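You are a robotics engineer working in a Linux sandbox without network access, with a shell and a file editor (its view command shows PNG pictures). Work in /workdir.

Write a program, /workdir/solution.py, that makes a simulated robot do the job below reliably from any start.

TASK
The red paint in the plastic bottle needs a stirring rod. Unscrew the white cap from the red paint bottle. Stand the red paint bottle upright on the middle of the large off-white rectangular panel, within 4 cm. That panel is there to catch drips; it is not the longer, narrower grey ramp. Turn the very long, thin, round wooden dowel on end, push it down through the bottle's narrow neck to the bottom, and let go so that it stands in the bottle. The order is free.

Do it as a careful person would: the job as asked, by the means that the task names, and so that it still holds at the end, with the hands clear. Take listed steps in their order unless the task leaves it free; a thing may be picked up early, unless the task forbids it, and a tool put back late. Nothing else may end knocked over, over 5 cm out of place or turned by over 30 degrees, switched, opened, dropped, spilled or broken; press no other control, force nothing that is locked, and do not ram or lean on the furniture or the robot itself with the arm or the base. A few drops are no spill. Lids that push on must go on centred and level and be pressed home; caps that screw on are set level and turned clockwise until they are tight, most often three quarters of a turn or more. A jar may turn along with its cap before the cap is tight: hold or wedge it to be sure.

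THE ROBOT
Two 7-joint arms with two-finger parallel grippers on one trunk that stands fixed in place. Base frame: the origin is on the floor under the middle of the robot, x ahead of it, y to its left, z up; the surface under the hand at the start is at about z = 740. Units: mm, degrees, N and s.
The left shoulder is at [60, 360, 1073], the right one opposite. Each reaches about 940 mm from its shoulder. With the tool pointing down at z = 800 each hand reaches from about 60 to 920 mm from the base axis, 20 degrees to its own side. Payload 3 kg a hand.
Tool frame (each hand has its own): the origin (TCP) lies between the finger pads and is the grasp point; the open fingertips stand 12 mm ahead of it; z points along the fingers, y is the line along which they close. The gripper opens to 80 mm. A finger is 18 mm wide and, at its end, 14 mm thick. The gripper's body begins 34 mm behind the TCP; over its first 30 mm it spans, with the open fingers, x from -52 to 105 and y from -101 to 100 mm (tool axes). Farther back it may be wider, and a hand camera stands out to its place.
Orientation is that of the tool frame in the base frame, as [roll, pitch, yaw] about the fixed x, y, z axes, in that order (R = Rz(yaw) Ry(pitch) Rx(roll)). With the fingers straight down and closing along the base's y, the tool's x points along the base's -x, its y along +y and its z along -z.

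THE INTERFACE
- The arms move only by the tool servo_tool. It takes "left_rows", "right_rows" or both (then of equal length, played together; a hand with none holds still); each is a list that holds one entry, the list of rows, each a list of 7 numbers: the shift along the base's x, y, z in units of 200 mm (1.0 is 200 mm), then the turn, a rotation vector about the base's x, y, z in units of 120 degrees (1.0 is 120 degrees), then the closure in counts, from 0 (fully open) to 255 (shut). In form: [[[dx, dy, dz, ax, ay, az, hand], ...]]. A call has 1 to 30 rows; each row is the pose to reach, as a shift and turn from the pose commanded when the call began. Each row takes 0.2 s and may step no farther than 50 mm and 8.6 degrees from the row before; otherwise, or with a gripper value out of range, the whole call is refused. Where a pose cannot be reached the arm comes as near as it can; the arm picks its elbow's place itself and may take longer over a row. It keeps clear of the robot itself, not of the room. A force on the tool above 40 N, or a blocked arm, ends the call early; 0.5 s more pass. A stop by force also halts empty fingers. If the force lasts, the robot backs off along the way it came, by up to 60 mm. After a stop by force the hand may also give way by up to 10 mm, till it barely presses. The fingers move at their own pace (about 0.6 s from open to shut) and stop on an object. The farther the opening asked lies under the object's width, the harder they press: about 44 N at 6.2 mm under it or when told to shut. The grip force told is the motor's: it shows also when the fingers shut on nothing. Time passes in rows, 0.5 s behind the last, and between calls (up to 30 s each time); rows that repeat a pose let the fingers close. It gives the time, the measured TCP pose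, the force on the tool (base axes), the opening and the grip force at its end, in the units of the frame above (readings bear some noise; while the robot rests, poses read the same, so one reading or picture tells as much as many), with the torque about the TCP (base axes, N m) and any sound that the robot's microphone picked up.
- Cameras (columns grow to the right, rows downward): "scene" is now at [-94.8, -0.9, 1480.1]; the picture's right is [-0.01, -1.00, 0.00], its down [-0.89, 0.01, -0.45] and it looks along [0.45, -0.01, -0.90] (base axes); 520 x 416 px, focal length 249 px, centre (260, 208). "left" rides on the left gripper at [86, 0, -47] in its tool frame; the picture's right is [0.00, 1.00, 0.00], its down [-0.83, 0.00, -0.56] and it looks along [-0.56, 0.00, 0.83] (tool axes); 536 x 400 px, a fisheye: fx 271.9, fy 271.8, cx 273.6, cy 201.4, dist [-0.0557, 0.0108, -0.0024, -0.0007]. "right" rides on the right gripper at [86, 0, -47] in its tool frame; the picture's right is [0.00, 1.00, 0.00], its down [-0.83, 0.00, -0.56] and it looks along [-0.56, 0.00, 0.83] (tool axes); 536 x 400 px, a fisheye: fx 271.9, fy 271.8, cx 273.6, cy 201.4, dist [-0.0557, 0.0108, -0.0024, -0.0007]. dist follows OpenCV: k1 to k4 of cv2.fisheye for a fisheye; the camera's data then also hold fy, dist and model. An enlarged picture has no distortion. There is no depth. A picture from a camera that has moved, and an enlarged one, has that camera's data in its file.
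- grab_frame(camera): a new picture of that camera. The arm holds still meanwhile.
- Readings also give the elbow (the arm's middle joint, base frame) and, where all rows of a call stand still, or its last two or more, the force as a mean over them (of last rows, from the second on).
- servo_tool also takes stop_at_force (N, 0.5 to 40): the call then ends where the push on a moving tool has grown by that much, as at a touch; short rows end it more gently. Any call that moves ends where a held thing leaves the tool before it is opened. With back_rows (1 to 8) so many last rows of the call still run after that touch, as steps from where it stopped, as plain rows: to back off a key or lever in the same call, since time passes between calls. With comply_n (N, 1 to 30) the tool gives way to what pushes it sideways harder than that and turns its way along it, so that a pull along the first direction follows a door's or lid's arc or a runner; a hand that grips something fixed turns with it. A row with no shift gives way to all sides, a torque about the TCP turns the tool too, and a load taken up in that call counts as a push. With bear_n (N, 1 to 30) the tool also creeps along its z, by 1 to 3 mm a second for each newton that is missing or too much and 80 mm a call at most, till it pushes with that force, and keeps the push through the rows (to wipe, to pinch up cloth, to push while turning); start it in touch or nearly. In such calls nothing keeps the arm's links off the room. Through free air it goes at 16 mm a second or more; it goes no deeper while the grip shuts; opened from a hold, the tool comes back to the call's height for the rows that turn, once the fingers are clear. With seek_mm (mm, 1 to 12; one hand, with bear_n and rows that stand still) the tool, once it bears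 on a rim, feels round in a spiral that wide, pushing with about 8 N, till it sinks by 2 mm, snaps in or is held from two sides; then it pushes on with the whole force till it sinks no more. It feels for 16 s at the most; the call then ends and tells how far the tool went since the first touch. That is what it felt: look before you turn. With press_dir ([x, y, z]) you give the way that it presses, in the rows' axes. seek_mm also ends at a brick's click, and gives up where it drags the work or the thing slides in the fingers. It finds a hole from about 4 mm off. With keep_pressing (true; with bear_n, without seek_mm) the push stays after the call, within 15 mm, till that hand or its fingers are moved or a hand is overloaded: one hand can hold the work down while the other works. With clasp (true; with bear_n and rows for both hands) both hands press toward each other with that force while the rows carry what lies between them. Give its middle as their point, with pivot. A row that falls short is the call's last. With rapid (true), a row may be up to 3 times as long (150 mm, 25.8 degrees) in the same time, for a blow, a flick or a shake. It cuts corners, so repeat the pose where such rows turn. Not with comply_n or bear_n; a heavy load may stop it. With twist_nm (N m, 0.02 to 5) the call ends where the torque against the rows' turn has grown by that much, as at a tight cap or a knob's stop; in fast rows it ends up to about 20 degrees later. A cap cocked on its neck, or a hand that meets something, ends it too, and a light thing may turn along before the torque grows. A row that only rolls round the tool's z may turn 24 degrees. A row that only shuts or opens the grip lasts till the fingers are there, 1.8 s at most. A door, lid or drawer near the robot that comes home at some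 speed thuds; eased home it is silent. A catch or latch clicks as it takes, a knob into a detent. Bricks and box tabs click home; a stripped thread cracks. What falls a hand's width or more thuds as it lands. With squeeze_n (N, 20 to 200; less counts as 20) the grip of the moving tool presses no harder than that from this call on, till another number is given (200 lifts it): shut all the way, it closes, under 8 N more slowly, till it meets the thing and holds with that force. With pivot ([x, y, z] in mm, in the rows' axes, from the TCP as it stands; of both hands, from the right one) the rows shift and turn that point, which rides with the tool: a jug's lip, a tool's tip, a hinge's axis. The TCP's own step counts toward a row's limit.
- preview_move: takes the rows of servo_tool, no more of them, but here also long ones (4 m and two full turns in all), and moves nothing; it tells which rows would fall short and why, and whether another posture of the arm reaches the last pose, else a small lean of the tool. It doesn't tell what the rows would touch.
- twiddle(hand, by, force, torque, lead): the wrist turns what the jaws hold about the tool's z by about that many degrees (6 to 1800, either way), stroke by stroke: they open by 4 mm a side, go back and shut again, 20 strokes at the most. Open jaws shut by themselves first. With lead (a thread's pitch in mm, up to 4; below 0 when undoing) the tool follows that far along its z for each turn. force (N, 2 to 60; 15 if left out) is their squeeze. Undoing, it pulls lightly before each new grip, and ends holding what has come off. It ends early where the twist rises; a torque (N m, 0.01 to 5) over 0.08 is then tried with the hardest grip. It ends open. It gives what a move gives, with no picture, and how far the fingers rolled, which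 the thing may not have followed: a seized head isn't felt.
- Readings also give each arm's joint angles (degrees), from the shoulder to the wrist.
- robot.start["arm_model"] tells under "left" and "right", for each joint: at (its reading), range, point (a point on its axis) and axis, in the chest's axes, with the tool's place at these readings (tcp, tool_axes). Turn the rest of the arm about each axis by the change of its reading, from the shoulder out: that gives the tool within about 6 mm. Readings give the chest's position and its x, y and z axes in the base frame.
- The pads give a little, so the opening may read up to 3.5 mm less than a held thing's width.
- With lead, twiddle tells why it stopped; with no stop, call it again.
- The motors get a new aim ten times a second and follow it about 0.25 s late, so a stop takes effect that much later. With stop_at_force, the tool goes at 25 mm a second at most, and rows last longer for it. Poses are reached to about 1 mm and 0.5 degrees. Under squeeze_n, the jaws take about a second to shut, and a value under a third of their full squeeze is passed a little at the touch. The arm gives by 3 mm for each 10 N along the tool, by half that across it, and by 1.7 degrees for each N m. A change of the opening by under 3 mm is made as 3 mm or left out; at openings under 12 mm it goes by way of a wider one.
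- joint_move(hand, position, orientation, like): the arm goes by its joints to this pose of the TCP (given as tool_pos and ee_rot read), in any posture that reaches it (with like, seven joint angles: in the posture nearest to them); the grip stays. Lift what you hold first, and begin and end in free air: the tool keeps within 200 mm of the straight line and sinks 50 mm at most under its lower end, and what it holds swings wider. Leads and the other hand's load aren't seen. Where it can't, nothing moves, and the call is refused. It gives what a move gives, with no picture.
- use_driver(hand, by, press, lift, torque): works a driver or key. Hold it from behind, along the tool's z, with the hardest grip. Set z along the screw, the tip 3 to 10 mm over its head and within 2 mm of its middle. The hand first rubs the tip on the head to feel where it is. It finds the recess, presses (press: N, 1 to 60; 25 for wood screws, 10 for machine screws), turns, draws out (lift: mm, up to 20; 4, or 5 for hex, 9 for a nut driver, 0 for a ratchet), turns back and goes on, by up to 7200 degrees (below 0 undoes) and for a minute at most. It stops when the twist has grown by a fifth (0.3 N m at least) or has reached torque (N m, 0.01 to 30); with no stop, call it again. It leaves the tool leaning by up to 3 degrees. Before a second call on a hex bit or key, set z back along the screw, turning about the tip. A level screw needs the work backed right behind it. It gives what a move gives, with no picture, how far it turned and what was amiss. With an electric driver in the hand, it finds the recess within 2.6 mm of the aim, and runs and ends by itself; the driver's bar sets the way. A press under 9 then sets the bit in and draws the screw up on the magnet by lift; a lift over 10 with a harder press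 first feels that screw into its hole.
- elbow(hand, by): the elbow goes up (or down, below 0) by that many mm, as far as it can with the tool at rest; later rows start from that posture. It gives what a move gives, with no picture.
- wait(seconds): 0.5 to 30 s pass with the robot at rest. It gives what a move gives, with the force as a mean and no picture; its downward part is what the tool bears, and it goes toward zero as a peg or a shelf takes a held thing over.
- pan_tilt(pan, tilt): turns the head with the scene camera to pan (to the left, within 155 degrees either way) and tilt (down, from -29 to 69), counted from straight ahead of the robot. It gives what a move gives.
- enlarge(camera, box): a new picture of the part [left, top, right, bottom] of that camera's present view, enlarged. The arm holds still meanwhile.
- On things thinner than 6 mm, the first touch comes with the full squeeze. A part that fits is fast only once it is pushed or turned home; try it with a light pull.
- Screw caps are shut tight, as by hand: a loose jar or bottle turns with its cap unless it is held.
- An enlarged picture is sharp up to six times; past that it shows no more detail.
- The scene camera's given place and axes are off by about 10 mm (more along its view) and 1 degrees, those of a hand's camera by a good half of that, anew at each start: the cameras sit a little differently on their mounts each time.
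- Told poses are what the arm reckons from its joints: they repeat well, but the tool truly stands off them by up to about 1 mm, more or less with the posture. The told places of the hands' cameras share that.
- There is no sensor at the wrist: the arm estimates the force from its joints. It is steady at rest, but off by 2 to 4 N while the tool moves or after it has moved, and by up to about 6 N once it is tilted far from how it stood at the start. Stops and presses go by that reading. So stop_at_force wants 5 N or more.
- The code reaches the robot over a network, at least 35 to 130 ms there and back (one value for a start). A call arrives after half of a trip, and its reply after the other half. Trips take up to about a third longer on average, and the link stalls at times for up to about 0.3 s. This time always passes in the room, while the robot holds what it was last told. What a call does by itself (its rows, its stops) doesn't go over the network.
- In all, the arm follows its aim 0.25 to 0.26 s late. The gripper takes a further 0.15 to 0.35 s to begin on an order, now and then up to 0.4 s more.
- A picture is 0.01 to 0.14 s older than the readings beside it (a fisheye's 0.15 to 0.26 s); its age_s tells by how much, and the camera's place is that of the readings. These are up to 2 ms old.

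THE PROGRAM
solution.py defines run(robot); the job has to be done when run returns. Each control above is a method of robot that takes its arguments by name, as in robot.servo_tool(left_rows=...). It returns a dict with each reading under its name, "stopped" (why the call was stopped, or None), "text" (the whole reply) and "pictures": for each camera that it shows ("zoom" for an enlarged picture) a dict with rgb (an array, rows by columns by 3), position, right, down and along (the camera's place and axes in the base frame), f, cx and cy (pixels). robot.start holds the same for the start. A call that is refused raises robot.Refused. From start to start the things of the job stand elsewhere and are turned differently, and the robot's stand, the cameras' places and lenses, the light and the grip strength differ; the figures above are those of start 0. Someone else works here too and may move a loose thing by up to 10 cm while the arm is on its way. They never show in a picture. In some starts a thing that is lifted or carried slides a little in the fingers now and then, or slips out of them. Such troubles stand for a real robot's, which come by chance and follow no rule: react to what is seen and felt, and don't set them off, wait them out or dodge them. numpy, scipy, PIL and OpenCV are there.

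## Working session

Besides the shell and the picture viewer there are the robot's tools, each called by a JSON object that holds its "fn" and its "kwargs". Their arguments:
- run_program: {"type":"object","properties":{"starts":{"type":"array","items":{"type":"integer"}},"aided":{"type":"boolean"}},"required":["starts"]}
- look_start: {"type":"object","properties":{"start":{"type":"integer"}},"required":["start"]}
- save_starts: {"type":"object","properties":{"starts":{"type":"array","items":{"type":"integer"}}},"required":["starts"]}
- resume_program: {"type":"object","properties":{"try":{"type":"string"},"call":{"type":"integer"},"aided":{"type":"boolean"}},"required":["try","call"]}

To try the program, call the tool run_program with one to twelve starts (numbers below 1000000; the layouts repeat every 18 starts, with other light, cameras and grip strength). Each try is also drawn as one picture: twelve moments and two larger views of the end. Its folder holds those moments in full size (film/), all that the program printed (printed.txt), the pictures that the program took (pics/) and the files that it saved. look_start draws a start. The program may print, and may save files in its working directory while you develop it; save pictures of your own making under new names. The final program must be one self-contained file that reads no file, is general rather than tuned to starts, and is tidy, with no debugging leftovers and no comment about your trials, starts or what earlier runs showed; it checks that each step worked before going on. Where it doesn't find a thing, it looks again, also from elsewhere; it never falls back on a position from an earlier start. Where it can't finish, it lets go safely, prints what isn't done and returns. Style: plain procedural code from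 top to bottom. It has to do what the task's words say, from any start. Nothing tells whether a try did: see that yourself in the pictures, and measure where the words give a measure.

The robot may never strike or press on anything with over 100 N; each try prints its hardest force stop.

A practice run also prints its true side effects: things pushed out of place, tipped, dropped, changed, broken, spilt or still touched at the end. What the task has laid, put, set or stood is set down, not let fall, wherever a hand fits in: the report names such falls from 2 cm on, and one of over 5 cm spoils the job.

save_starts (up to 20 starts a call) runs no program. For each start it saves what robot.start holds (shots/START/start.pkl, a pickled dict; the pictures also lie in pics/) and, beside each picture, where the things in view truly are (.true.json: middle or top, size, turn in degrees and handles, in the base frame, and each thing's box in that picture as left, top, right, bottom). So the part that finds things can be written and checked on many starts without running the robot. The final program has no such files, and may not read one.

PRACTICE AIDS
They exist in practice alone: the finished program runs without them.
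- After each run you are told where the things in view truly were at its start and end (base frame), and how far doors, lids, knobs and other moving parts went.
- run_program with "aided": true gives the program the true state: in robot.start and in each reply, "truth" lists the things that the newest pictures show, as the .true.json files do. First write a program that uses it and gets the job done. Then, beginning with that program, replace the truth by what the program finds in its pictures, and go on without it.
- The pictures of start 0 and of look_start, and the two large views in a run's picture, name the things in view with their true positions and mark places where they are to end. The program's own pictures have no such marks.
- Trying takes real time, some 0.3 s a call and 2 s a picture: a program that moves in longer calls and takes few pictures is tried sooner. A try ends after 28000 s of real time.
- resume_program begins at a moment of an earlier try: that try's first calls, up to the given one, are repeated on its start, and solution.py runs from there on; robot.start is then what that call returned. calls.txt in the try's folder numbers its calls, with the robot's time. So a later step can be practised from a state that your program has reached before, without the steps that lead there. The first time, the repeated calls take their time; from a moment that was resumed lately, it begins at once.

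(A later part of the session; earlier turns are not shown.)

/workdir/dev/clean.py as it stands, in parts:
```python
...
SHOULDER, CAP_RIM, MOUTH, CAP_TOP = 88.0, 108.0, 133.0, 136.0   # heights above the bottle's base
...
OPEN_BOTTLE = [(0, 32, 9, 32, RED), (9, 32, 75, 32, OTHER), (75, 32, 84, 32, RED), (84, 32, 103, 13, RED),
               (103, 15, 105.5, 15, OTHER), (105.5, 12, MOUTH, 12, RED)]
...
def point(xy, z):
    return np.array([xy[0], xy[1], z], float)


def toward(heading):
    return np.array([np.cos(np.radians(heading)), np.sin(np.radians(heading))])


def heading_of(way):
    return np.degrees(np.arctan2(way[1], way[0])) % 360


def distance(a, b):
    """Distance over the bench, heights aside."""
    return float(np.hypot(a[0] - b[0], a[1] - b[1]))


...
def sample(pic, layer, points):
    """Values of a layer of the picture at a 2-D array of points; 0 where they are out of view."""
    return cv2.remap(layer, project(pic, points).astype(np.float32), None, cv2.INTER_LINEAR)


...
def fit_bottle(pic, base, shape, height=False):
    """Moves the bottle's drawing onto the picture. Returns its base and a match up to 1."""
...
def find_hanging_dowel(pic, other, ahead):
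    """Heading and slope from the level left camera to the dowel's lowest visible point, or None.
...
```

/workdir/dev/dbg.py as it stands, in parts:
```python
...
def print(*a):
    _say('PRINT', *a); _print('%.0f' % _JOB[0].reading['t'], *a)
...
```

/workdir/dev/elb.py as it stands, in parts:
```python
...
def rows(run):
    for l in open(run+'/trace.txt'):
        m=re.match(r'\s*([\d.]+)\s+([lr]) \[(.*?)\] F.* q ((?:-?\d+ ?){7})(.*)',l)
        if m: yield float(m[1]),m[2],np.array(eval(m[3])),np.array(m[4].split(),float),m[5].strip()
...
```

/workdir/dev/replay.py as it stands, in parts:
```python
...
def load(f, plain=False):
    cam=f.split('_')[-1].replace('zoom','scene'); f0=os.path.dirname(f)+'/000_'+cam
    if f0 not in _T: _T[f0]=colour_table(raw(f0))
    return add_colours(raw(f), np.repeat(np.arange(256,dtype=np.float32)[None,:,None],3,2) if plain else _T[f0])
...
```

View /tmp/s.png

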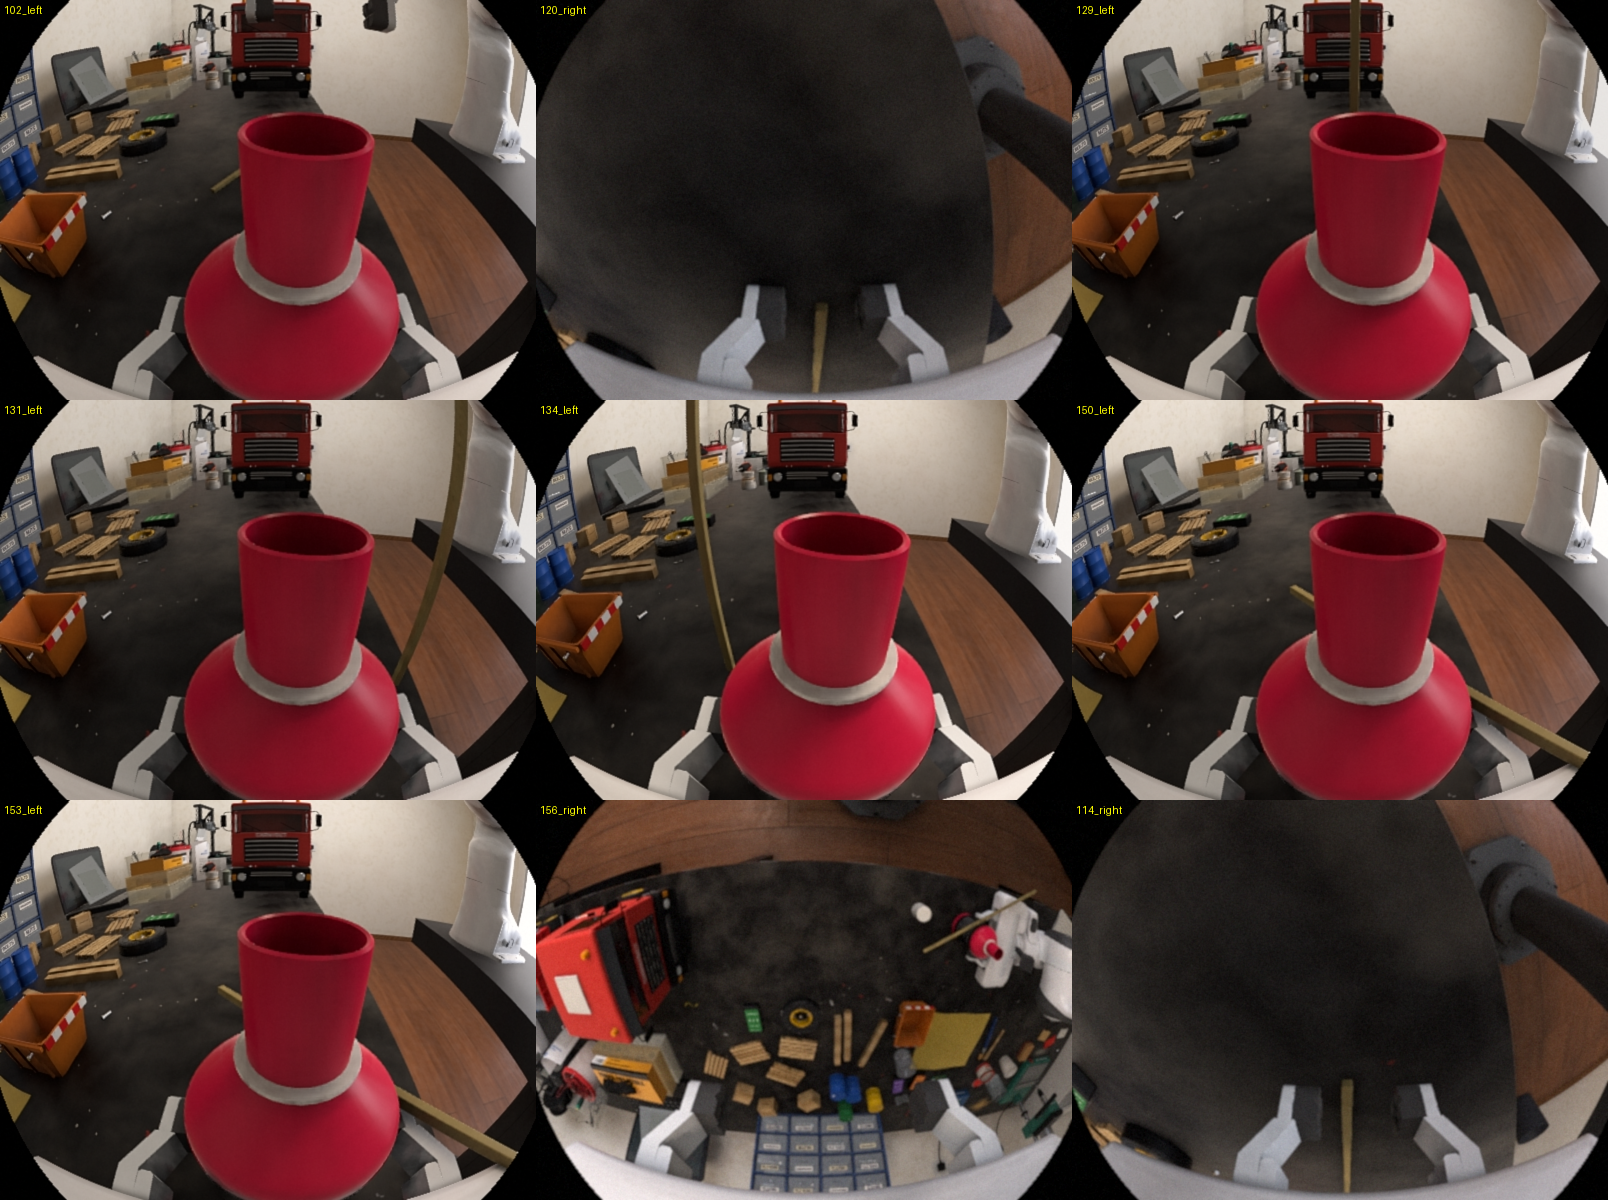

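```bash
cd /workdir; awk '{printf "%s:%s:%.1f ", $1, substr($4,1,1), $2-p; p=$2}' runs/083_start871/calls.txt; echo; echo; awk '{printf "%s:%s:%.1f ", $1, substr($4,1,1), $2-p; p=$2}' runs/083_start876/calls.txt; echo; cat dev/dbg.py; cat dev/replay.py; cat dev/faults.py
```

```text
1:s:1.6 2:g:0.1 3:s:2.2 4:g:0.1 5:s:2.9 6:s:2.4 7:g:0.2 8:s:1.5 9:g:0.1 10:s:3.2 11:g:0.1 12:s:3.2 13:g:0.1 14:s:1.6 15:s:2.0 16:g:0.1 17:s:2.1 18:s:1.4 19:g:0.1 20:s:3.3 21:g:0.1 22:s:1.6 23:s:1.8 24:s:1.8 25:s:1.7 26:s:1.2 27:s:1.3 28:s:1.2 29:s:1.2 30:g:0.2 31:s:5.1 32:s:3.0 33:s:1.9 34:g:0.1 35:s:1.4 36:s:2.0 37:s:1.1 38:s:1.2 39:g:0.1 40:s:1.4 41:s:1.3 42:s:2.0 43:s:1.5 44:s:3.6 45:s:1.2 46:s:1.0 47:s:1.1 48:s:3.8 49:s:1.2 50:s:3.6 51:s:1.3 52:s:1.0 53:s:1.9 54:s:3.6 55:s:1.1 56:s:3.6 57:s:1.2 58:s:1.1 59:s:1.0 60:s:3.6 61:s:1.2 62:s:3.7 63:s:1.2 64:s:2.1 65:s:2.2 66:s:2.0 67:s:1.7 68:s:1.8 69:s:2.8 70:s:1.7 71:s:1.6 72:s:1.0 73:s:1.5 74:g:0.1 75:s:2.3 76:g:0.1 77:s:1.7 78:s:1.9 79:s:4.6 80:g:0.1 81:s:1.8 82:s:3.2 83:s:1.7 84:g:0.1 85:s:2.5 86:g:0.2 87:s:1.1 88:s:2.1 89:s:1.2 90:g:0.1 91:s:1.2 92:s:1.2 93:s:1.8 94:s:2.3 95:s:3.8 96:s:3.9 97:s:3.8 98:g:0.1 99:s:2.0 100:g:0.1 101:s:1.8 102:s:1.9 103:g:0.1 104:s:1.9 105:s:1.0 106:s:2.4 107:s:5.5 108:s:5.4 109:s:1.9 110:s:1.7 111:s:1.7 112:s:1.2 113:s:1.2 114:s:1.6 115:s:2.3 116:g:0.1 117:s:1.5 118:g:0.1 119:s:3.8 120:g:0.2 121:s:3.8 122:g:0.1 123:s:3.8 124:g:0.1 125:s:3.8 126:g:0.1 127:s:3.8 128:g:0.1 129:s:2.8 130:g:0.1 131:s:1.5 132:g:0.2 133:s:1.6 134:g:0.2 135:s:1.6 136:g:0.2 137:s:1.6 138:g:0.2 139:s:1.6 140:g:0.1 141:s:1.5 142:g:0.2 143:s:1.5 144:g:0.1 145:s:1.6 146:g:0.2 147:s:1.6 148:g:0.1 149:s:2.8 150:g:0.1 151:p:1.9 152:e:0.1 153:s:2.7 154:s:2.9 155:s:1.8 156:s:1.2 157:s:1.2 158:s:1.6 159:s:2.8 160:s:5.0 161:g:0.2 

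1:s:2.0 2:g:0.0 3:s:1.7 4:g:0.0 5:s:2.8 6:s:3.1 7:g:0.0 8:s:1.5 9:g:0.0 10:s:3.1 11:g:0.1 12:s:3.0 13:g:0.1 14:s:1.4 15:s:1.9 16:g:0.1 17:s:1.5 18:s:1.4 19:g:0.0 20:s:3.7 21:g:0.1 22:s:1.8 23:g:0.0 24:s:1.6 25:s:1.7 26:s:2.3 27:s:1.5 28:s:1.1 29:s:1.1 30:s:1.0 31:s:1.3 32:g:0.0 33:s:5.1 34:s:2.9 35:s:1.7 36:g:0.1 37:s:1.4 38:s:1.9 39:s:1.0 40:s:1.1 41:g:0.0 42:s:1.4 43:s:1.1 44:s:2.0 45:s:1.1 46:s:3.5 47:s:1.2 48:s:0.9 49:s:1.2 50:s:3.8 51:s:1.1 52:s:3.5 53:s:1.2 54:s:0.9 55:s:1.0 56:s:3.5 57:s:1.2 58:s:3.5 59:s:1.1 60:s:1.0 61:s:1.1 62:s:3.6 63:s:1.3 64:s:3.5 65:s:1.2 66:s:1.9 67:s:2.2 68:s:1.9 69:s:1.6 70:s:1.7 71:s:2.7 72:s:1.6 73:s:1.1 74:s:1.1 75:s:1.4 76:g:0.0 77:s:2.3 78:g:0.0 79:s:1.4 80:s:1.8 81:s:4.5 82:g:0.1 83:s:1.5 84:s:3.1 85:s:1.6 86:e:1.2 87:g:0.1 88:s:2.4 89:g:0.0 90:s:1.1 91:s:0.8 92:s:1.7 93:s:1.2 94:g:0.0 95:s:1.3 96:s:1.8 97:s:2.3 98:s:3.8 99:s:3.7 100:s:3.8 101:g:0.0 102:s:1.8 103:g:0.1 104:s:1.8 105:s:1.7 106:g:0.0 107:s:1.8 108:s:1.0 109:s:2.4 110:s:5.4 111:s:5.3 112:s:1.7 113:s:2.1 114:s:1.6 115:s:1.1 116:s:1.2 117:s:1.5 118:s:2.3 119:g:0.1 120:s:1.4 121:g:0.0 122:s:3.8 123:g:0.1 124:s:3.7 125:g:0.1 126:s:3.7 127:g:0.2 128:s:3.7 129:g:0.0 130:s:3.7 131:g:0.1 132:s:2.8 133:g:0.0 134:s:1.5 135:g:0.1 136:s:1.5 137:g:0.0 138:s:1.6 139:g:0.1 140:s:1.5 141:g:0.1 142:s:1.6 143:g:0.1 144:s:2.5 145:g:0.0 146:p:1.8 147:e:0.0 148:s:2.6 149:s:3.0 150:s:1.8 151:s:0.9 152:s:1.2 153:s:1.5 154:s:2.5 155:s:5.0 156:g:0.0 


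# ======== development logging (not part of the program) ========
import pickle as _pk, traceback as _tb, time as _time, inspect as _ins
np.set_printoptions(precision=1, suppress=True, linewidth=200)
_PRESS = set(); _LOG = []; _TXT = []; _JOB = []
def _f(v):
    if isinstance(v, (tuple, list)): return '(' + ', '.join(_f(x) for x in v) + ')'
    if isinstance(v, (float, np.floating)): return '%.2f' % v
    if isinstance(v, dict): return '{}'
    if isinstance(v, SimpleNamespace): return ''
    if isinstance(v, np.ndarray) and v.size > 8: return '[..]'
    return str(v)
def _say(*a): _TXT.append('%6.1f ' % (_JOB[0].reading['t'] if _JOB else 0) + ' '.join(map(str, a)))
def _wrap(name, args=True):
    fn = globals()[name]
    def w(*a, **k):
        try: r = fn(*a, **k)
        except Exception as e:
            _say(name, 'RAISED', e); raise
        _say(name, _f([x for x in a if not (name=='fit_bottle' and isinstance(x,list))]) if args else '', '->', _f(r), '<', _ins.stack()[1].function); return r
    globals()[name] = w
for _n in 'pinch_dowel fit_bottle find_panel find_dowel find_hanging_dowel choose_place touch_down measure_camera choose_dowel_grip see_dowel measure_tip see_panel_from_head neck_shows dowel_stands cap_stands'.split(): _wrap(_n, _n in ('fit_bottle', 'touch_down', 'measure_tip', 'see_dowel'))
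_start_job = start_job
def start_job(robot):
    job = _start_job(robot); _JOB[:] = [job]; return job
_add = add_colours
def add_colours(pic, table):
    job = _JOB[0]; st = _ins.stack()
    _LOG.append(dict(tag=st[2].function + '<' + st[3].function, cam='', pic=dict(pic), st={k: v for k, v in job.reading.items() if k not in ('pictures', 'arm_model')}, bottle=job.bottle, truth=_R[0].truth))
    _say('PIC', len(_LOG) - 1, _LOG[-1]['tag'], _R[0].brief())
    return _add(pic, table)
class _Spy:
    def __init__(s, robot): s.r = robot; s.start = robot.start; s.Refused = robot.Refused; s.truth = None
    def brief(s):
        return ' '.join('%s%s t%s' % (t['name'].split()[-1], t['centre'], t.get('tilt')) for t in s.truth or [] if t['name'] in ('red paint bottle', 'lid', 'wooden dowel', 'spare floor panel'))
    def __getattr__(s, n):
        def call(**k):
            r = getattr(s.r, n)(**k); s.truth = r.get('truth')
            for l in r['text'].split('\n'):
                if 'leant' in l or 'hardest press' in l or 'blocked' in l: _PRESS.add(l[:120])
            if n == 'elbow': _PRESS.add('elbow call at %.0f -> %s' % (r['t'], r['right_elbow']))
            if n == 'servo_tool':
                h = 'left' if 'left_rows' in k else 'right'
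                extra = [l for l in r['text'].split('\n') if 'reach' in l]
                _TXT.append('%6.1f   %s %s F%s gap %s G%s q %s %s %s' % (r['t'], h[0], r[h + '_tool_pos'], r[h + '_ft_force'], r[h + '_finger_gap'], r[h + '_grasp_force'], ' '.join('%d' % v for v in r[h + '_joint angles']), (r['stopped'] or '')[:110], extra or ''))
                snd = [l for l in r['text'].split('\n') if 'sound' in l or 'heard' in l]
                if snd: _TXT.append('   SOUND %s' % snd)
            return r
        return call
_R = []
_run = run
_print = print
def print(*a):
    _say('PRINT', *a); _print('%.0f' % _JOB[0].reading['t'], *a)
def run(robot):
    _R[:] = [_Spy(robot)]
    try: _run(_R[0])
    except Exception: _TXT.append(_tb.format_exc()); raise
    finally:
        _print('arm contacts:', sorted(_PRESS))
        _say('errors', [_f(a.camera_error) for a in _JOB[0].arms.values()])
        _pk.dump(_LOG, open('log.pkl', 'wb')); open('trace.txt', 'w').write('\n'.join(_TXT) + '\n')
import sys, json, glob, os
import numpy as np
from PIL import Image
sys.path.insert(0,'/workdir/dev')
from clean import *
np.set_printoptions(precision=1, suppress=True)
_T={}
def load(f, plain=False):
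    cam=f.split('_')[-1].replace('zoom','scene'); f0=os.path.dirname(f)+'/000_'+cam
    if f0 not in _T: _T[f0]=colour_table(raw(f0))
    return add_colours(raw(f), np.repeat(np.arange(256,dtype=np.float32)[None,:,None],3,2) if plain else _T[f0])
def raw(f):
    d=json.load(open(f+'.json')); d={k:(np.array(v) if isinstance(v,list) else v) for k,v in d.items()}
    d['rgb']=np.array(Image.open(f+'.png').convert('RGB')); return d
if __name__=='__main__':
    run_, first = sys.argv[1], int(sys.argv[2])
    ref=None
    for f in sorted(glob.glob('runs/%s/pics/*_left.png'%run_)):
        n=int(os.path.basename(f)[:3])
        if n<first: continue
        pic=load(f[:-4])
        if pic['along'][2]<-0.7: print(n,'from above'); continue
        tcp=pic['position']-[0,47,86]
        guess=tcp+(ref if ref is not None else [0,0,-58])
        b,m=fit_bottle(pic,guess,OPEN_BOTTLE,height=True)
        if ref is None: err=b-(tcp+[0,0,-58]); 
        ref=b-tcp
        print(n,'tcp',tcp,'base',b-err,'rel',b-err-tcp,'match %.2f'%m)

# ======== development only: loosens the grip in mid-stride near the panel's edge, several times over ========
import random as _rnd
_rnd.seed(_time.time_ns())
_LIM = []
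_mv = move
def move(job, hand, target, *a, **k):
    if hand == 'left' and k.get('speed') == 7 and job.arms['left'].dip < 45 and _LIM and off_panel(job, job.bottle) < _LIM[0]:
        _LIM.pop(); print('FAULT slide at', round(off_panel(job, job.bottle)))
        robot = job.robot
        class Loose:
            def servo_tool(s, left_rows):
                rows = left_rows[0]; shut = rows[0][6]
                rows = [r[:6] + [int(255 * (1 - 66.5 / 80)) if i < 2 else shut] for i, r in enumerate(rows + rows[-1:] * 3)]
                return robot.servo_tool(left_rows=[rows])
        job.robot = Loose()
        try: return _mv(job, hand, target, *a, **k)
        finally: job.robot = robot
    return _mv(job, hand, target, *a, **k)
_pb = place_bottle
def place_bottle(job):
    for i in range(4):
        _LIM[:] = [_rnd.uniform(-5, 45)]
        ok = attempt(job, _pb, ('left',), 4)
        print('ROUND', i, ok, _R[0].brief())
        if not ok or i == 3: return
        take_by_body(job, 'left', OPEN_BOTTLE, BODY_GRIP)
        carry(job, 'left', OPEN_BOTTLE, job.panel[0] + 165 * toward(270 + _rnd.uniform(-20, 20)))
STEPS[4] = (STEPS[4][0], place_bottle, ('left',), 1, True)
```

```bash
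cd /workdir; echo "reach at z=765:"; grep -h "see_dowel (" runs/0[5-8]*/trace.txt | grep ", 8)" | sed 's/.*-> //' | awk -F, '{print $NF}' | sed 's/).*//' | sort -n | tr '\n' ' '; echo; echo "reach at z=753:"; grep -h "see_dowel (" runs/0[5-8]*/trace.txt | grep ", 7)" | sed 's/.*-> //' | awk -F, '{print $NF}' | sed 's/).*//' | sort -n | tr '\n' ' '; echo; echo "slope in dowel_stands"; grep -h "find_hanging_dowel  -> (.*dowel_stands" runs/0*/trace.txt | sed 's/.*-> //' | cut -d'<' -f1 | sort -t, -k2 -n | tr '\n' ' '
```

```text
reach at z=765:
 78.60  85.86  87.90  88.33  88.63  88.64  88.65  88.86  88.98  89.01  89.20  89.20  89.20  89.20  89.20  89.20  89.20  89.21  89.40  89.75  89.75  89.76  89.76  89.94  89.97  89.98  90.19  90.50  90.50  90.50  90.50  90.50  90.50  90.50  90.68  90.68  91.02  91.04  91.04  91.04  91.04  91.05  91.06  91.25  91.26  91.79  91.99  94.62  96.42  98.37 
reach at z=753:
 -30.76  -26.34  -25.59  -24.31  77.30  83.81  86.40  87.89  88.45  88.64  88.65  88.98  89.20  89.20  89.20  89.20  89.20  89.21  89.39  89.74  89.75  89.76  89.76  89.76  89.97  89.98  90.19  90.28  90.50  90.50  90.50  90.50  90.50  90.50  90.50  90.68  90.68  91.03  91.04  91.04  91.05  91.05  91.06  91.24  91.25  91.26  91.55  91.79  92.05  93.32 
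slope in dowel_stands
(264.09, -0.69)  (264.86, -0.68)  (270.55, -0.55)  (276.72, -0.52)  (280.28, -0.52)  (272.38, -0.49)  (272.69, -0.49)  (273.40, -0.49)  (276.50, -0.45)  (276.65, -0.45)  (280.43, -0.45)  (266.25, -0.44)  (267.81, -0.44)  (264.97, -0.43)  (267.95, -0.42)  (271.17, -0.41)  (274.06, -0.40)  (269.93, -0.39)  (276.57, -0.39)  (265.52, -0.38)  (272.70, -0.37)  (261.04, -0.36)  (264.00, -0.36)  (265.97, -0.36)  (266.30, -0.36)  (271.29, -0.36)  (272.01, -0.36)  (277.66, -0.36)  (277.83, -0.36)  (268.99, -0.35)  (277.83, -0.35)  (261.23, -0.34)  (264.51, -0.34)  (265.67, -0.34)  (269.29, -0.34)  (270.86, -0.34)  (266.97, -0.33)  (267.88, -0.33)  (269.44, -0.33)  (262.07, -0.32)  (262.87, -0.32)  (263.56, -0.32)  (267.24, -0.32)  (270.33, -0.32)  (270.45, -0.32)  (273.22, -0.32)  (268.78, -0.31)  (270.64, -0.31)  (271.50, -0.31)  (257.20, -0.30)  (260.88, -0.30)  (264.83, -0.30)  (270.51, -0.30)  (271.07, -0.30)  (271.95, -0.29)  (277.96, -0.29)  (261.75, -0.28)  (266.76, -0.28)  (268.96, -0.28)  (269.29, -0.28)  (272.95, -0.28)  (274.22, -0.28)  (278.98, -0.28)  (280.93, -0.28)  (257.37, -0.26)  (259.51, -0.26)  (268.20, -0.26)  (269.05, -0.26)  (270.04, -0.25)  (272.64, -0.25)  (276.75, -0.25)  (260.37, -0.24)  (264.36, -0.24)  (265.64, -0.24)  (269.90, -0.24)  (270.69, -0.24)  (275.20, -0.24)  (261.75, -0.23)  (265.03, -0.23)  (271.83, -0.23)  (276.97, -0.23)  (268.71, -0.21)  (270.12, -0.20)  (271.12, -0.20)  (271.15, -0.20)  (264.23, -0.19)  (267.49, -0.19)  (266.44, -0.18)  (268.96, -0.18)  (269.18, -0.18)  (277.55, -0.18)  (257.80, -0.16)  (266.36, -0.16)  (266.91, -0.16)  (267.49, -0.16)  (268.70, -0.16)  (269.99, -0.16)  (258.54, -0.15)  (264.63, -0.15)  (276.73, -0.15)  (260.64, -0.14)  (271.34, -0.13)  (265.31, -0.12)  (275.14, -0.12)  (284.52, -0.12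)  (265.26, -0.11)  (266.01, -0.11)  (276.59, -0.11)  (277.76, -0.11)  (280.96, -0.11)  (262.97, -0.10)  (277.44, -0.10)  (264.19, -0.09)  (266.38, -0.09)  (271.11, -0.09)  (275.04, -0.09)  (275.64, -0.09)  (268.44, -0.07)  (268.51, -0.07)  (273.93, -0.06)  (266.88, -0.00)  (249.96, 0.02)  (282.22, 0.04)  
```

```bash
cd /workdir; cat > dev/t18.py <<'E'
import sys, glob, os, json
sys.path.insert(0,'/workdir/dev')
from replay import *
from multiprocessing import Pool
def one(run):
    fs=[f[:-4] for f in sorted(glob.glob(run+'/pics/*_left.png'))]
    lev=[f for f in fs if json.load(open(f+'.json'))['along'][2]>-0.7]
    if len(lev)<5: return None
    p0=np.array(json.load(open(lev[0]+'.json'))['position'])
    same=[f for f in lev if np.linalg.norm(np.array(json.load(open(f+'.json'))['position'])-p0)<3]
    if len(same)<5: return None
    first,ref,pic=load(same[0]),load(same[-2]),load(same[-1])
    guess=first['position']-[0,47,86+58]
    base,m=fit_bottle(first,guess,OPEN_BOTTLE,height=True)
    eye=pic['position']
    s=find_hanging_dowel(pic,ref,heading_of(base-eye))
    if s is None: return run,None
    low=eye+distance(eye,base)*point(toward(s[0]),s[1])
    reds=sample(ref,ref['red'],np.array([[eye+point(toward(s[0]),s[1]+d) for d in np.arange(0,0.3,0.004)]]))[0]
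    return run,round(m,2),round(distance(low,base),1),round(low[2]-base[2]-MOUTH,1),round(eye[2]-base[2]-MOUTH,1),int((reds>0.5).sum()),same[-1][-8:]
runs=sorted(r for k in ('055','064','074','075','076','079','080','083') for r in glob.glob('runs/%s_*'%k))
with Pool(8) as p: res=[r for r in p.map(one,runs) if r]
for r in sorted(res,key=lambda r:r[3] if r[1] else 99): print(*r)
E
python dev/t18.py
```

```text
runs/074_start825 0.9 2.2 -7.0 19.5 75 165_left
runs/079_start825 0.92 2.0 -7.0 19.6 75 149_left
runs/076_start857 0.91 1.0 -5.6 20.4 46 174_left
runs/079_start857 0.9 0.5 -5.4 20.8 34 149_left
runs/079_start856 0.93 5.4 -5.3 17.0 48 161_left
runs/080_start856 0.93 0.3 -5.1 16.6 50 146_left
runs/083_start878 0.93 0.6 -5.0 15.9 56 148_left
runs/055_start805 0.88 0.6 -4.9 21.8 69 161_left
runs/076_start856 0.93 0.1 -4.8 16.6 35 160_left
runs/055_start809 0.89 0.9 -4.1 19.8 40 149_left
runs/064_start814 0.9 0.5 -4.1 16.2 0 144_left
runs/055_start804 0.91 2.2 -4.0 16.0 48 143_left
runs/064_start815 0.88 4.6 -3.9 16.4 45 144_left
runs/083_start870 0.9 0.5 -3.9 17.9 42 144_left
runs/083_start872 0.9 0.8 -3.6 14.5 34 148_left
runs/074_start828 0.9 2.8 -3.5 12.6 0 145_left
runs/075_start845 0.94 0.4 -3.5 10.2 44 149_left
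runs/075_start838 0.96 2.0 -3.4 10.9 13 145_left
runs/075_start844 0.95 0.7 -3.4 11.6 46 141_left
runs/076_start855 0.88 0.5 -3.3 14.2 32 151_left
runs/076_start859 0.95 1.7 -3.3 13.0 14 163_left
runs/074_start834 0.93 0.4 -3.2 11.0 40 144_left
runs/076_start858 0.89 5.8 -3.1 15.4 1 145_left
runs/064_start813 0.94 0.6 -3.0 10.7 23 204_left
runs/064_start817 0.94 0.8 -3.0 8.6 40 142_left
runs/055_start810 0.83 5.1 -2.9 17.9 20 144_left
runs/074_start832 0.91 1.3 -2.9 13.7 23 147_left
runs/064_start816 0.86 0.4 -2.8 15.1 32 155_left
runs/074_start827 0.9 0.2 -2.8 12.3 24 148_left
runs/079_start837 0.86 0.9 -2.8 18.3 0 196_left
runs/079_start846 0.9 0.7 -2.8 15.6 33 248_left
runs/075_start847 0.93 5.2 -2.7 9.9 0 147_left
runs/076_start848 0.9 0.6 -2.7 14.1 0 124_left
runs/079_start862 0.85 1.2 -2.7 15.5 0 152_left
runs/083_start876 0.89 0.4 -2.7 11.0 32 146_left
runs/075_start846 0.89 5.4 -2.6 15.3 26 160_left
runs/079_start813 0.94 5.1 -2.6 10.5 24 146_left
runs/055_start806 0.93 0.9 -2.5 7.0 30 159_left
runs/080_start846 0.9 0.3 -2.5 15.6 23 145_left
runs/083_start869 0.91 0.6 -2.5 12.0 25 160_left
runs/079_start860 0.87 0.2 -2.4 12.4 1 147_left
runs/080_start867 0.89 5.6 -2.4 13.1 32 147_left
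runs/083_start868 0.87 0.4 -2.4 14.9 23 147_left
runs/074_start824 0.88 0.9 -2.2 11.1 11 147_left
runs/075_start843 0.89 1.8 -2.2 9.5 0 150_left
runs/083_start871 0.94 0.6 -2.2 8.4 22 143_left
runs/083_start873 0.89 0.4 -2.2 12.4 21 151_left
runs/083_start877 0.92 5.7 -2.2 8.7 25 162_left
runs/064_start812 0.86 5.3 -2.1 10.0 22 123_left
runs/074_start835 0.86 5.0 -2.1 17.1 0 142_left
runs/075_start840 0.88 0.3 -2.1 12.3 12 161_left
runs/076_start852 0.89 6.0 -2.1 13.4 0 145_left
runs/079_start840 0.88 1.2 -2.1 12.5 0 146_left
runs/064_start821 0.89 1.7 -2.0 10.9 0 147_left
runs/080_start866 0.89 0.3 -2.0 10.3 20 125_left
runs/055_start802 0.88 0.9 -1.9 11.0 0 143_left
runs/075_start839 0.94 0.0 -1.9 7.6 6 146_left
runs/055_start803 0.87 0.2 -1.8 9.8 15 148_left
runs/076_start854 0.86 0.6 -1.8 15.0 20 148_left
runs/083_start874 0.89 1.0 -1.7 14.1 0 159_left
runs/055_start807 0.88 0.1 -1.5 7.0 15 148_left
runs/076_start850 0.87 0.1 -1.5 12.2 0 148_left
runs/075_start837 0.54 1.0 -1.4 21.9 35 164_left
runs/075_start842 0.87 1.1 -1.4 8.3 15 147_left
runs/076_start849 0.88 0.1 -1.4 7.4 0 149_left
runs/055_start800 0.86 1.0 -1.1 10.1 14 147_left
runs/055_start801 0.93 5.6 -1.1 5.2 0 152_left
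runs/074_start833 0.9 0.0 -1.1 6.9 33 144_left
runs/079_start861 0.86 5.2 -1.1 8.6 19 151_left
runs/080_start865 0.86 0.2 -1.1 8.8 37 147_left
runs/055_start808 0.92 0.7 -1.0 4.0 15 156_left
runs/074_start826 0.92 1.9 -1.0 4.2 13 142_left
runs/074_start830 0.9 0.3 -1.0 7.3 12 125_left
runs/080_start864 0.9 0.4 -0.9 4.6 9 146_left
runs/064_start822 0.86 0.8 -0.8 6.5 14 154_left
runs/074_start829 0.85 0.3 -0.8 8.0 34 146_left
runs/079_start808 0.93 0.4 -0.7 3.7 9 141_left
runs/064_start818 0.89 0.0 -0.6 4.9 13 148_left
runs/064_start819 0.89 0.4 -0.5 4.6 0 152_left
runs/064_start820 0.96 3.9 -0.5 1.8 11 144_left
runs/074_start831 0.88 1.5 -0.5 3.9 0 148_left
runs/075_start836 0.87 0.5 -0.4 6.3 0 148_left
runs/055_start811 0.86 5.9 -0.1 4.2 8 146_left
runs/075_start841 0.89 3.0 -0.1 3.5 25 161_left
runs/079_start863 0.91 0.1 -0.1 4.1 5 148_left
runs/064_start823 0.92 1.3 0.1 2.1 3 163_left
runs/076_start851 0.91 1.0 0.2 1.7 2 146_left
runs/083_start875 0.91 0.6 0.4 1.6 0 181_left
runs/076_start853 0.92 5.6 0.6 -0.1 0 154_left
runs/083_start879 None
```

```bash
cd /workdir; python - <<'E'
s=open('dev/t18.py').read()
s=s.replace("from multiprocessing import Pool","""from multiprocessing import Pool
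import inspect, clean
src=inspect.getsource(clean.find_hanging_dowel).replace("slope[rows[-1], 0]","slope[rows[-1], 0], width*0.2, np.percentile(widths,80)*0.2")
exec(src)""")
s=s.replace("""    reds=""","""    st=find_hanging_dowel(ref,load(same[-3]),heading_of(base-eye)+31)
    return run,round(distance(eye,base),1),round(np.radians(s[2])*distance(eye,base),2),round(np.radians(s[3])*distance(eye,base),2),st and round(np.radians(st[2])*125,2)
    reds=""")
s=s.replace("key=lambda r:r[3]","key=lambda r:r[2]")
open('dev/t19.py','w').write(s)
E
python dev/t19.py | sed 's/runs.//' | paste - - -
```

```text
074_start830 47.0 4.75 5.08 5.67	075_start845 38.5 4.84 4.97 6.11	079_start808 40.8 4.85 4.99 5.67
076_start856 43.6 4.87 5.02 6.11	055_start807 46.2 5.0 5.16 6.98	074_start834 42.7 5.07 5.22 6.11
055_start806 36.5 5.09 5.22 6.11	083_start869 47.2 5.1 5.1 5.67	064_start820 33.3 5.11 5.11 6.54
075_start840 52.2 5.11 5.29 6.11	083_start875 44.4 5.11 5.11 6.11	064_start812 51.1 5.17 5.53 6.54
076_start848 51.2 5.18 5.36 6.11	074_start829 57.9 5.25 5.66 5.67	079_start863 45.7 5.27 5.43 6.11
055_start800 56.4 5.32 5.52 6.11	080_start846 56.4 5.32 5.51 5.67	079_start862 61.4 5.35 5.57 7.42
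083_start873 49.4 5.35 5.35 6.11	083_start877 43.9 5.36 5.82 6.11	055_start801 40.5 5.37 5.8 6.11
076_start853 40.8 5.41 5.55 6.54	064_start815 50.2 5.44 5.61 6.11	083_start868 57.7 5.44 5.44 6.54
083_start871 43.4 5.46 5.46 6.54	079_start813 42.9 5.54 5.69 6.11	076_start852 53.1 5.56 5.75 6.11
074_start833 49.9 5.58 5.75 6.54	076_start849 50.1 5.59 5.77 6.54	055_start804 47.1 5.6 5.76 6.11
075_start847 42.2 5.6 5.6 5.67	074_start832 48.8 5.62 5.79 6.11	076_start858 50.5 5.64 6.0 6.11
074_start835 59.9 5.65 5.86 6.11	079_start856 42.8 5.68 5.68 6.11	055_start810 60.5 5.7 5.91 6.54
075_start842 51.1 5.71 5.89 6.11	079_start861 54.8 5.74 5.74 6.11	080_start867 53.0 5.74 5.74 6.54
055_start811 50.8 5.85 6.02 6.11	075_start846 55.8 5.85 6.04 5.67	083_start874 56.6 5.93 6.13 6.11
075_start841 49.8 6.08 6.08 6.11	075_start843 47.1 6.08 6.41 6.11	075_start836 53.8 6.19 6.57 6.11
064_start818 45.9 6.25 6.57 6.54	076_start850 58.4 6.32 6.52 6.11	076_start859 43.3 6.34 6.34 6.11
055_start808 41.4 6.35 6.64 5.67	074_start831 45.5 6.35 6.67 6.54	083_start876 48.1 6.38 6.55 6.11
055_start805 53.8 6.39 6.58 6.98	075_start839 41.7 6.4 6.4 6.54	055_start803 52.5 6.41 6.59 6.11
064_start821 51.2 6.43 6.61 6.54	074_start825 38.6 6.47 6.6 6.54	055_start802 53.0 6.48 6.66 6.54
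074_start828 45.3 6.48 6.48 6.54	076_start855 50.2 6.49 6.49 6.11	079_start840 51.7 6.49 6.67 6.11
074_start826 44.4 6.51 6.51 6.11	080_start866 50.5 6.52 6.7 6.11	083_start870 53.3 6.52 6.7 6.11
064_start816 56.7 6.53 6.73 6.54	064_start823 42.5 6.53 6.82 6.54	079_start825 39.1 6.56 6.56 6.54
079_start837 58.7 6.56 6.56 6.11	074_start827 48.3 6.57 6.57 6.11	075_start837 60.8 6.58 6.79 6.98
075_start838 40.9 6.58 6.72 6.11	080_start865 52.4 6.58 6.77 6.11	055_start809 52.4 6.59 6.77 6.11
064_start819 44.9 6.59 6.59 6.54	076_start851 47.2 6.59 6.76 6.54	074_start824 51.2 6.61 6.61 6.54
064_start817 41.3 6.63 6.78 5.67	079_start860 50.1 6.65 6.65 5.67	064_start813 42.5 6.67 6.82 6.54
083_start878 41.5 6.67 6.96 6.11	076_start854 59.9 6.69 6.69 6.11	064_start814 49.3 6.71 6.71 6.11
064_start822 51.9 6.71 6.71 6.54	080_start864 46.0 6.75 6.91 6.11	080_start856 44.1 6.78 6.78 6.54
079_start857 47.5 6.79 6.96 6.11	075_start844 40.7 6.82 6.97 6.11	079_start846 56.1 6.85 6.85 5.67
076_start857 46.8 6.86 6.86 5.67	083_start872 47.8 7.0 7.0 6.98	083_start879 None
```

```bash
cd /workdir; cat > solution.py <<'E'
def run(robot):
    print(robot.start["text"])
E
```

```text
(no output)
```

{"fn": "resume_program", "kwargs": {"try": "083_start871", "call": 91}}

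```text
start 871: the program ran to its end; ended at 148 s after 0 calls; force stops 1, the hardest at 40 N; side effects: paint red is still touched; picture: runs/084_start871/film.png
truly, at the start (base frame, mm): red paint bottle middle [454.0, 20.0, 806.0], turned -114.0 degrees; spare floor panel middle [496.0, 521.0, 744.0], turned -42.0 degrees; wooden dowel middle [500.0, -172.0, 742.0], turned -30.0 degrees; lid middle [454.0, 20.0, 862.0], turned -114.0 degrees; far cab door middle [599.0, -495.0, 899.0], turned to 0.0 degrees (shut 0.0, open 80.0)
truly, at the end (base frame, mm): red paint bottle middle [495.0, 41.0, 807.0], turned -114.0 degrees; spare floor panel middle [496.0, 521.0, 744.0], turned -42.0 degrees; wooden dowel middle [498.0, -171.0, 742.0], turned -30.0 degrees; lid middle [474.0, -69.0, 754.0], turned 131.0 degrees; stray screw middle [691.0, -131.0, 742.0], turned 20.0 degrees; model skip middle [730.0, 55.0, 763.0], turned 0.0 degrees; spare wheel middle [720.0, -195.0, 751.0], turned -90.0 degrees; green battery middle [730.0, -300.0, 750.0], turned -86.0 degrees; truck front wheels middle [512.0, -515.0, 783.0], turned to -0.0 degrees (shut 0.0, open 360.0); near cab door middle [425.0, -495.0, 899.0], turned to 0.0 degrees (shut 0.0, open 80.0); model timber middle [785.0, -88.0, 747.0], turned -85.0 degrees; model timber middle [810.0, -25.0, 747.0], turned -104.0 degrees; model timber middle [800.0, -110.0, 747.0], turned -86.0 degrees; model pallet middle [825.0, -205.0, 745.0], turned -99.0 degrees; cup of nuts middle [855.0, 65.0, 770.0], turned -90.0 degrees; model truck middle [512.0, -707.0, 885.0], turned -90.0 degrees
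truly, parts that move: far cab door turns from 0 (shut) to 80 (open) degrees: 0 at the start, 0 to 0 on the way, 0 at the end; near cab door turns from 0 (shut) to 80 (open) degrees: 0 at the start, 0 to 0 on the way, 0 at the end; truck front wheels turns from 0 (shut) to 360 (open) degrees: -0 at the start, -0 to -0 on the way, -0 at the end
t: 147.9
left_tool_pos: [495.3, 39.7, 798.0]
left_ee_rot: [-155.5, -89.9, -114.5]
left_ft_force: [1.6, 1.8, 5.6]
left_mean force: [2.49, 1.22, 6.29]
left_wrist_torque: [0.98, 0.03, -0.22]
left_finger_gap: 62.7
left_grasp_force: 38.7
left_joint angles: [6.2, 44.0, 8.7, 124.9, 101.1, 81.6, 9.9]
left_elbow: [335.1, 316.8, 1243.1]
right_tool_pos: [472.8, -215.3, 753.7]
right_ee_rot: [-179.8, 0.1, -120.4]
right_ft_force: [-0.2, 0.9, 1.8]
right_mean force: [-0.63, -0.17, 3.71]
right_wrist_torque: [-0.14, -0.06, 0.21]
right_finger_gap: 9.6
right_grasp_force: 4.5
right_joint angles: [-116.2, -32.1, 145.7, 141.3, 58.4, 20.4, -82.4]
right_elbow: [201.0, -178.2, 1304.0]
right joints allow a turn about the tool's z of: [210.0, -140.0]
chest position: [-0.0, -0.0, 1073.0]
chest axes: [[1.0, 0.0, 0.0], [0.0, 1.0, 0.0], [0.0, 0.0, 1.0]]
head pan, tilt: [10.9, 52.6]
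stops so far: 1, the hardest at 40 N
stopped in row 1 (right hand): the force on the tool passed its limit at 40 N (the readings are from after the stop); the commanded pose is now the measured one
```

{"fn": "resume_program", "kwargs": {"try": "083_start871", "call": 89}}

```text
start 871: the program ran to its end; ended at 147 s after 0 calls; force stops 0; side effects: paint red is still touched; picture: runs/085_start871/film.png
truly, at the start (base frame, mm): red paint bottle middle [454.0, 20.0, 806.0], turned -114.0 degrees; spare floor panel middle [496.0, 521.0, 744.0], turned -42.0 degrees; wooden dowel middle [500.0, -172.0, 742.0], turned -30.0 degrees; lid middle [454.0, 20.0, 862.0], turned -114.0 degrees; far cab door middle [599.0, -495.0, 899.0], turned to 0.0 degrees (shut 0.0, open 80.0)
truly, at the end (base frame, mm): red paint bottle middle [495.0, 41.0, 807.0], turned -114.0 degrees; spare floor panel middle [496.0, 521.0, 744.0], turned -42.0 degrees; wooden dowel middle [500.0, -172.0, 742.0], turned -30.0 degrees; lid middle [474.0, -69.0, 754.0], turned 131.0 degrees; stray screw middle [682.0, -7.0, 742.0], turned -106.0 degrees; model skip middle [730.0, 55.0, 763.0], turned 0.0 degrees; spare wheel middle [720.0, -195.0, 751.0], turned -90.0 degrees; green battery middle [730.0, -300.0, 750.0], turned -86.0 degrees; truck front wheels middle [512.0, -515.0, 783.0], turned to -0.0 degrees (shut 0.0, open 360.0); near cab door middle [425.0, -495.0, 899.0], turned to 0.0 degrees (shut 0.0, open 80.0); model timber middle [785.0, -88.0, 747.0], turned -85.0 degrees; model timber middle [810.0, -25.0, 747.0], turned -104.0 degrees; model timber middle [800.0, -110.0, 747.0], turned -86.0 degrees; model pallet middle [825.0, -205.0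, 745.0], turned -99.0 degrees; cup of nuts middle [855.0, 65.0, 770.0], turned -90.0 degrees; model truck middle [512.0, -707.0, 885.0], turned -90.0 degrees
truly, parts that move: far cab door turns from 0 (shut) to 80 (open) degrees: 0 at the start, 0 to 0 on the way, 0 at the end; near cab door turns from 0 (shut) to 80 (open) degrees: 0 at the start, 0 to 0 on the way, 0 at the end; truck front wheels turns from 0 (shut) to 360 (open) degrees: -0 at the start, -0 to -0 on the way, -0 at the end
t: 146.6
left_tool_pos: [495.4, 39.7, 798.0]
left_ee_rot: [-152.2, -89.9, -117.8]
left_ft_force: [2.3, 1.2, 6.2]
left_wrist_torque: [1.0, 0.02, -0.26]
left_finger_gap: 62.7
left_grasp_force: 39.3
left_joint angles: [6.2, 44.1, 8.7, 124.9, 101.1, 81.6, 9.9]
left_elbow: [334.9, 316.9, 1242.9]
right_tool_pos: [473.3, -215.6, 752.9]
right_ee_rot: [-179.9, 0.1, -120.4]
right_ft_force: [0.0, 0.0, 2.1]
right_wrist_torque: [-0.03, -0.03, 0.23]
right_finger_gap: 29.8
right_grasp_force: 0.0
right_joint angles: [-116.3, -32.3, 145.8, 141.2, 58.4, 20.6, -82.5]
right_elbow: [202.1, -178.0, 1304.0]
right joints allow a turn about the tool's z of: [210.0, -140.0]
chest position: [-0.0, -0.1, 1073.0]
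chest axes: [[1.0, 0.0, 0.0], [0.0, 1.0, 0.0001], [0.0, -0.0001, 1.0]]
head pan, tilt: [10.9, 52.6]
```

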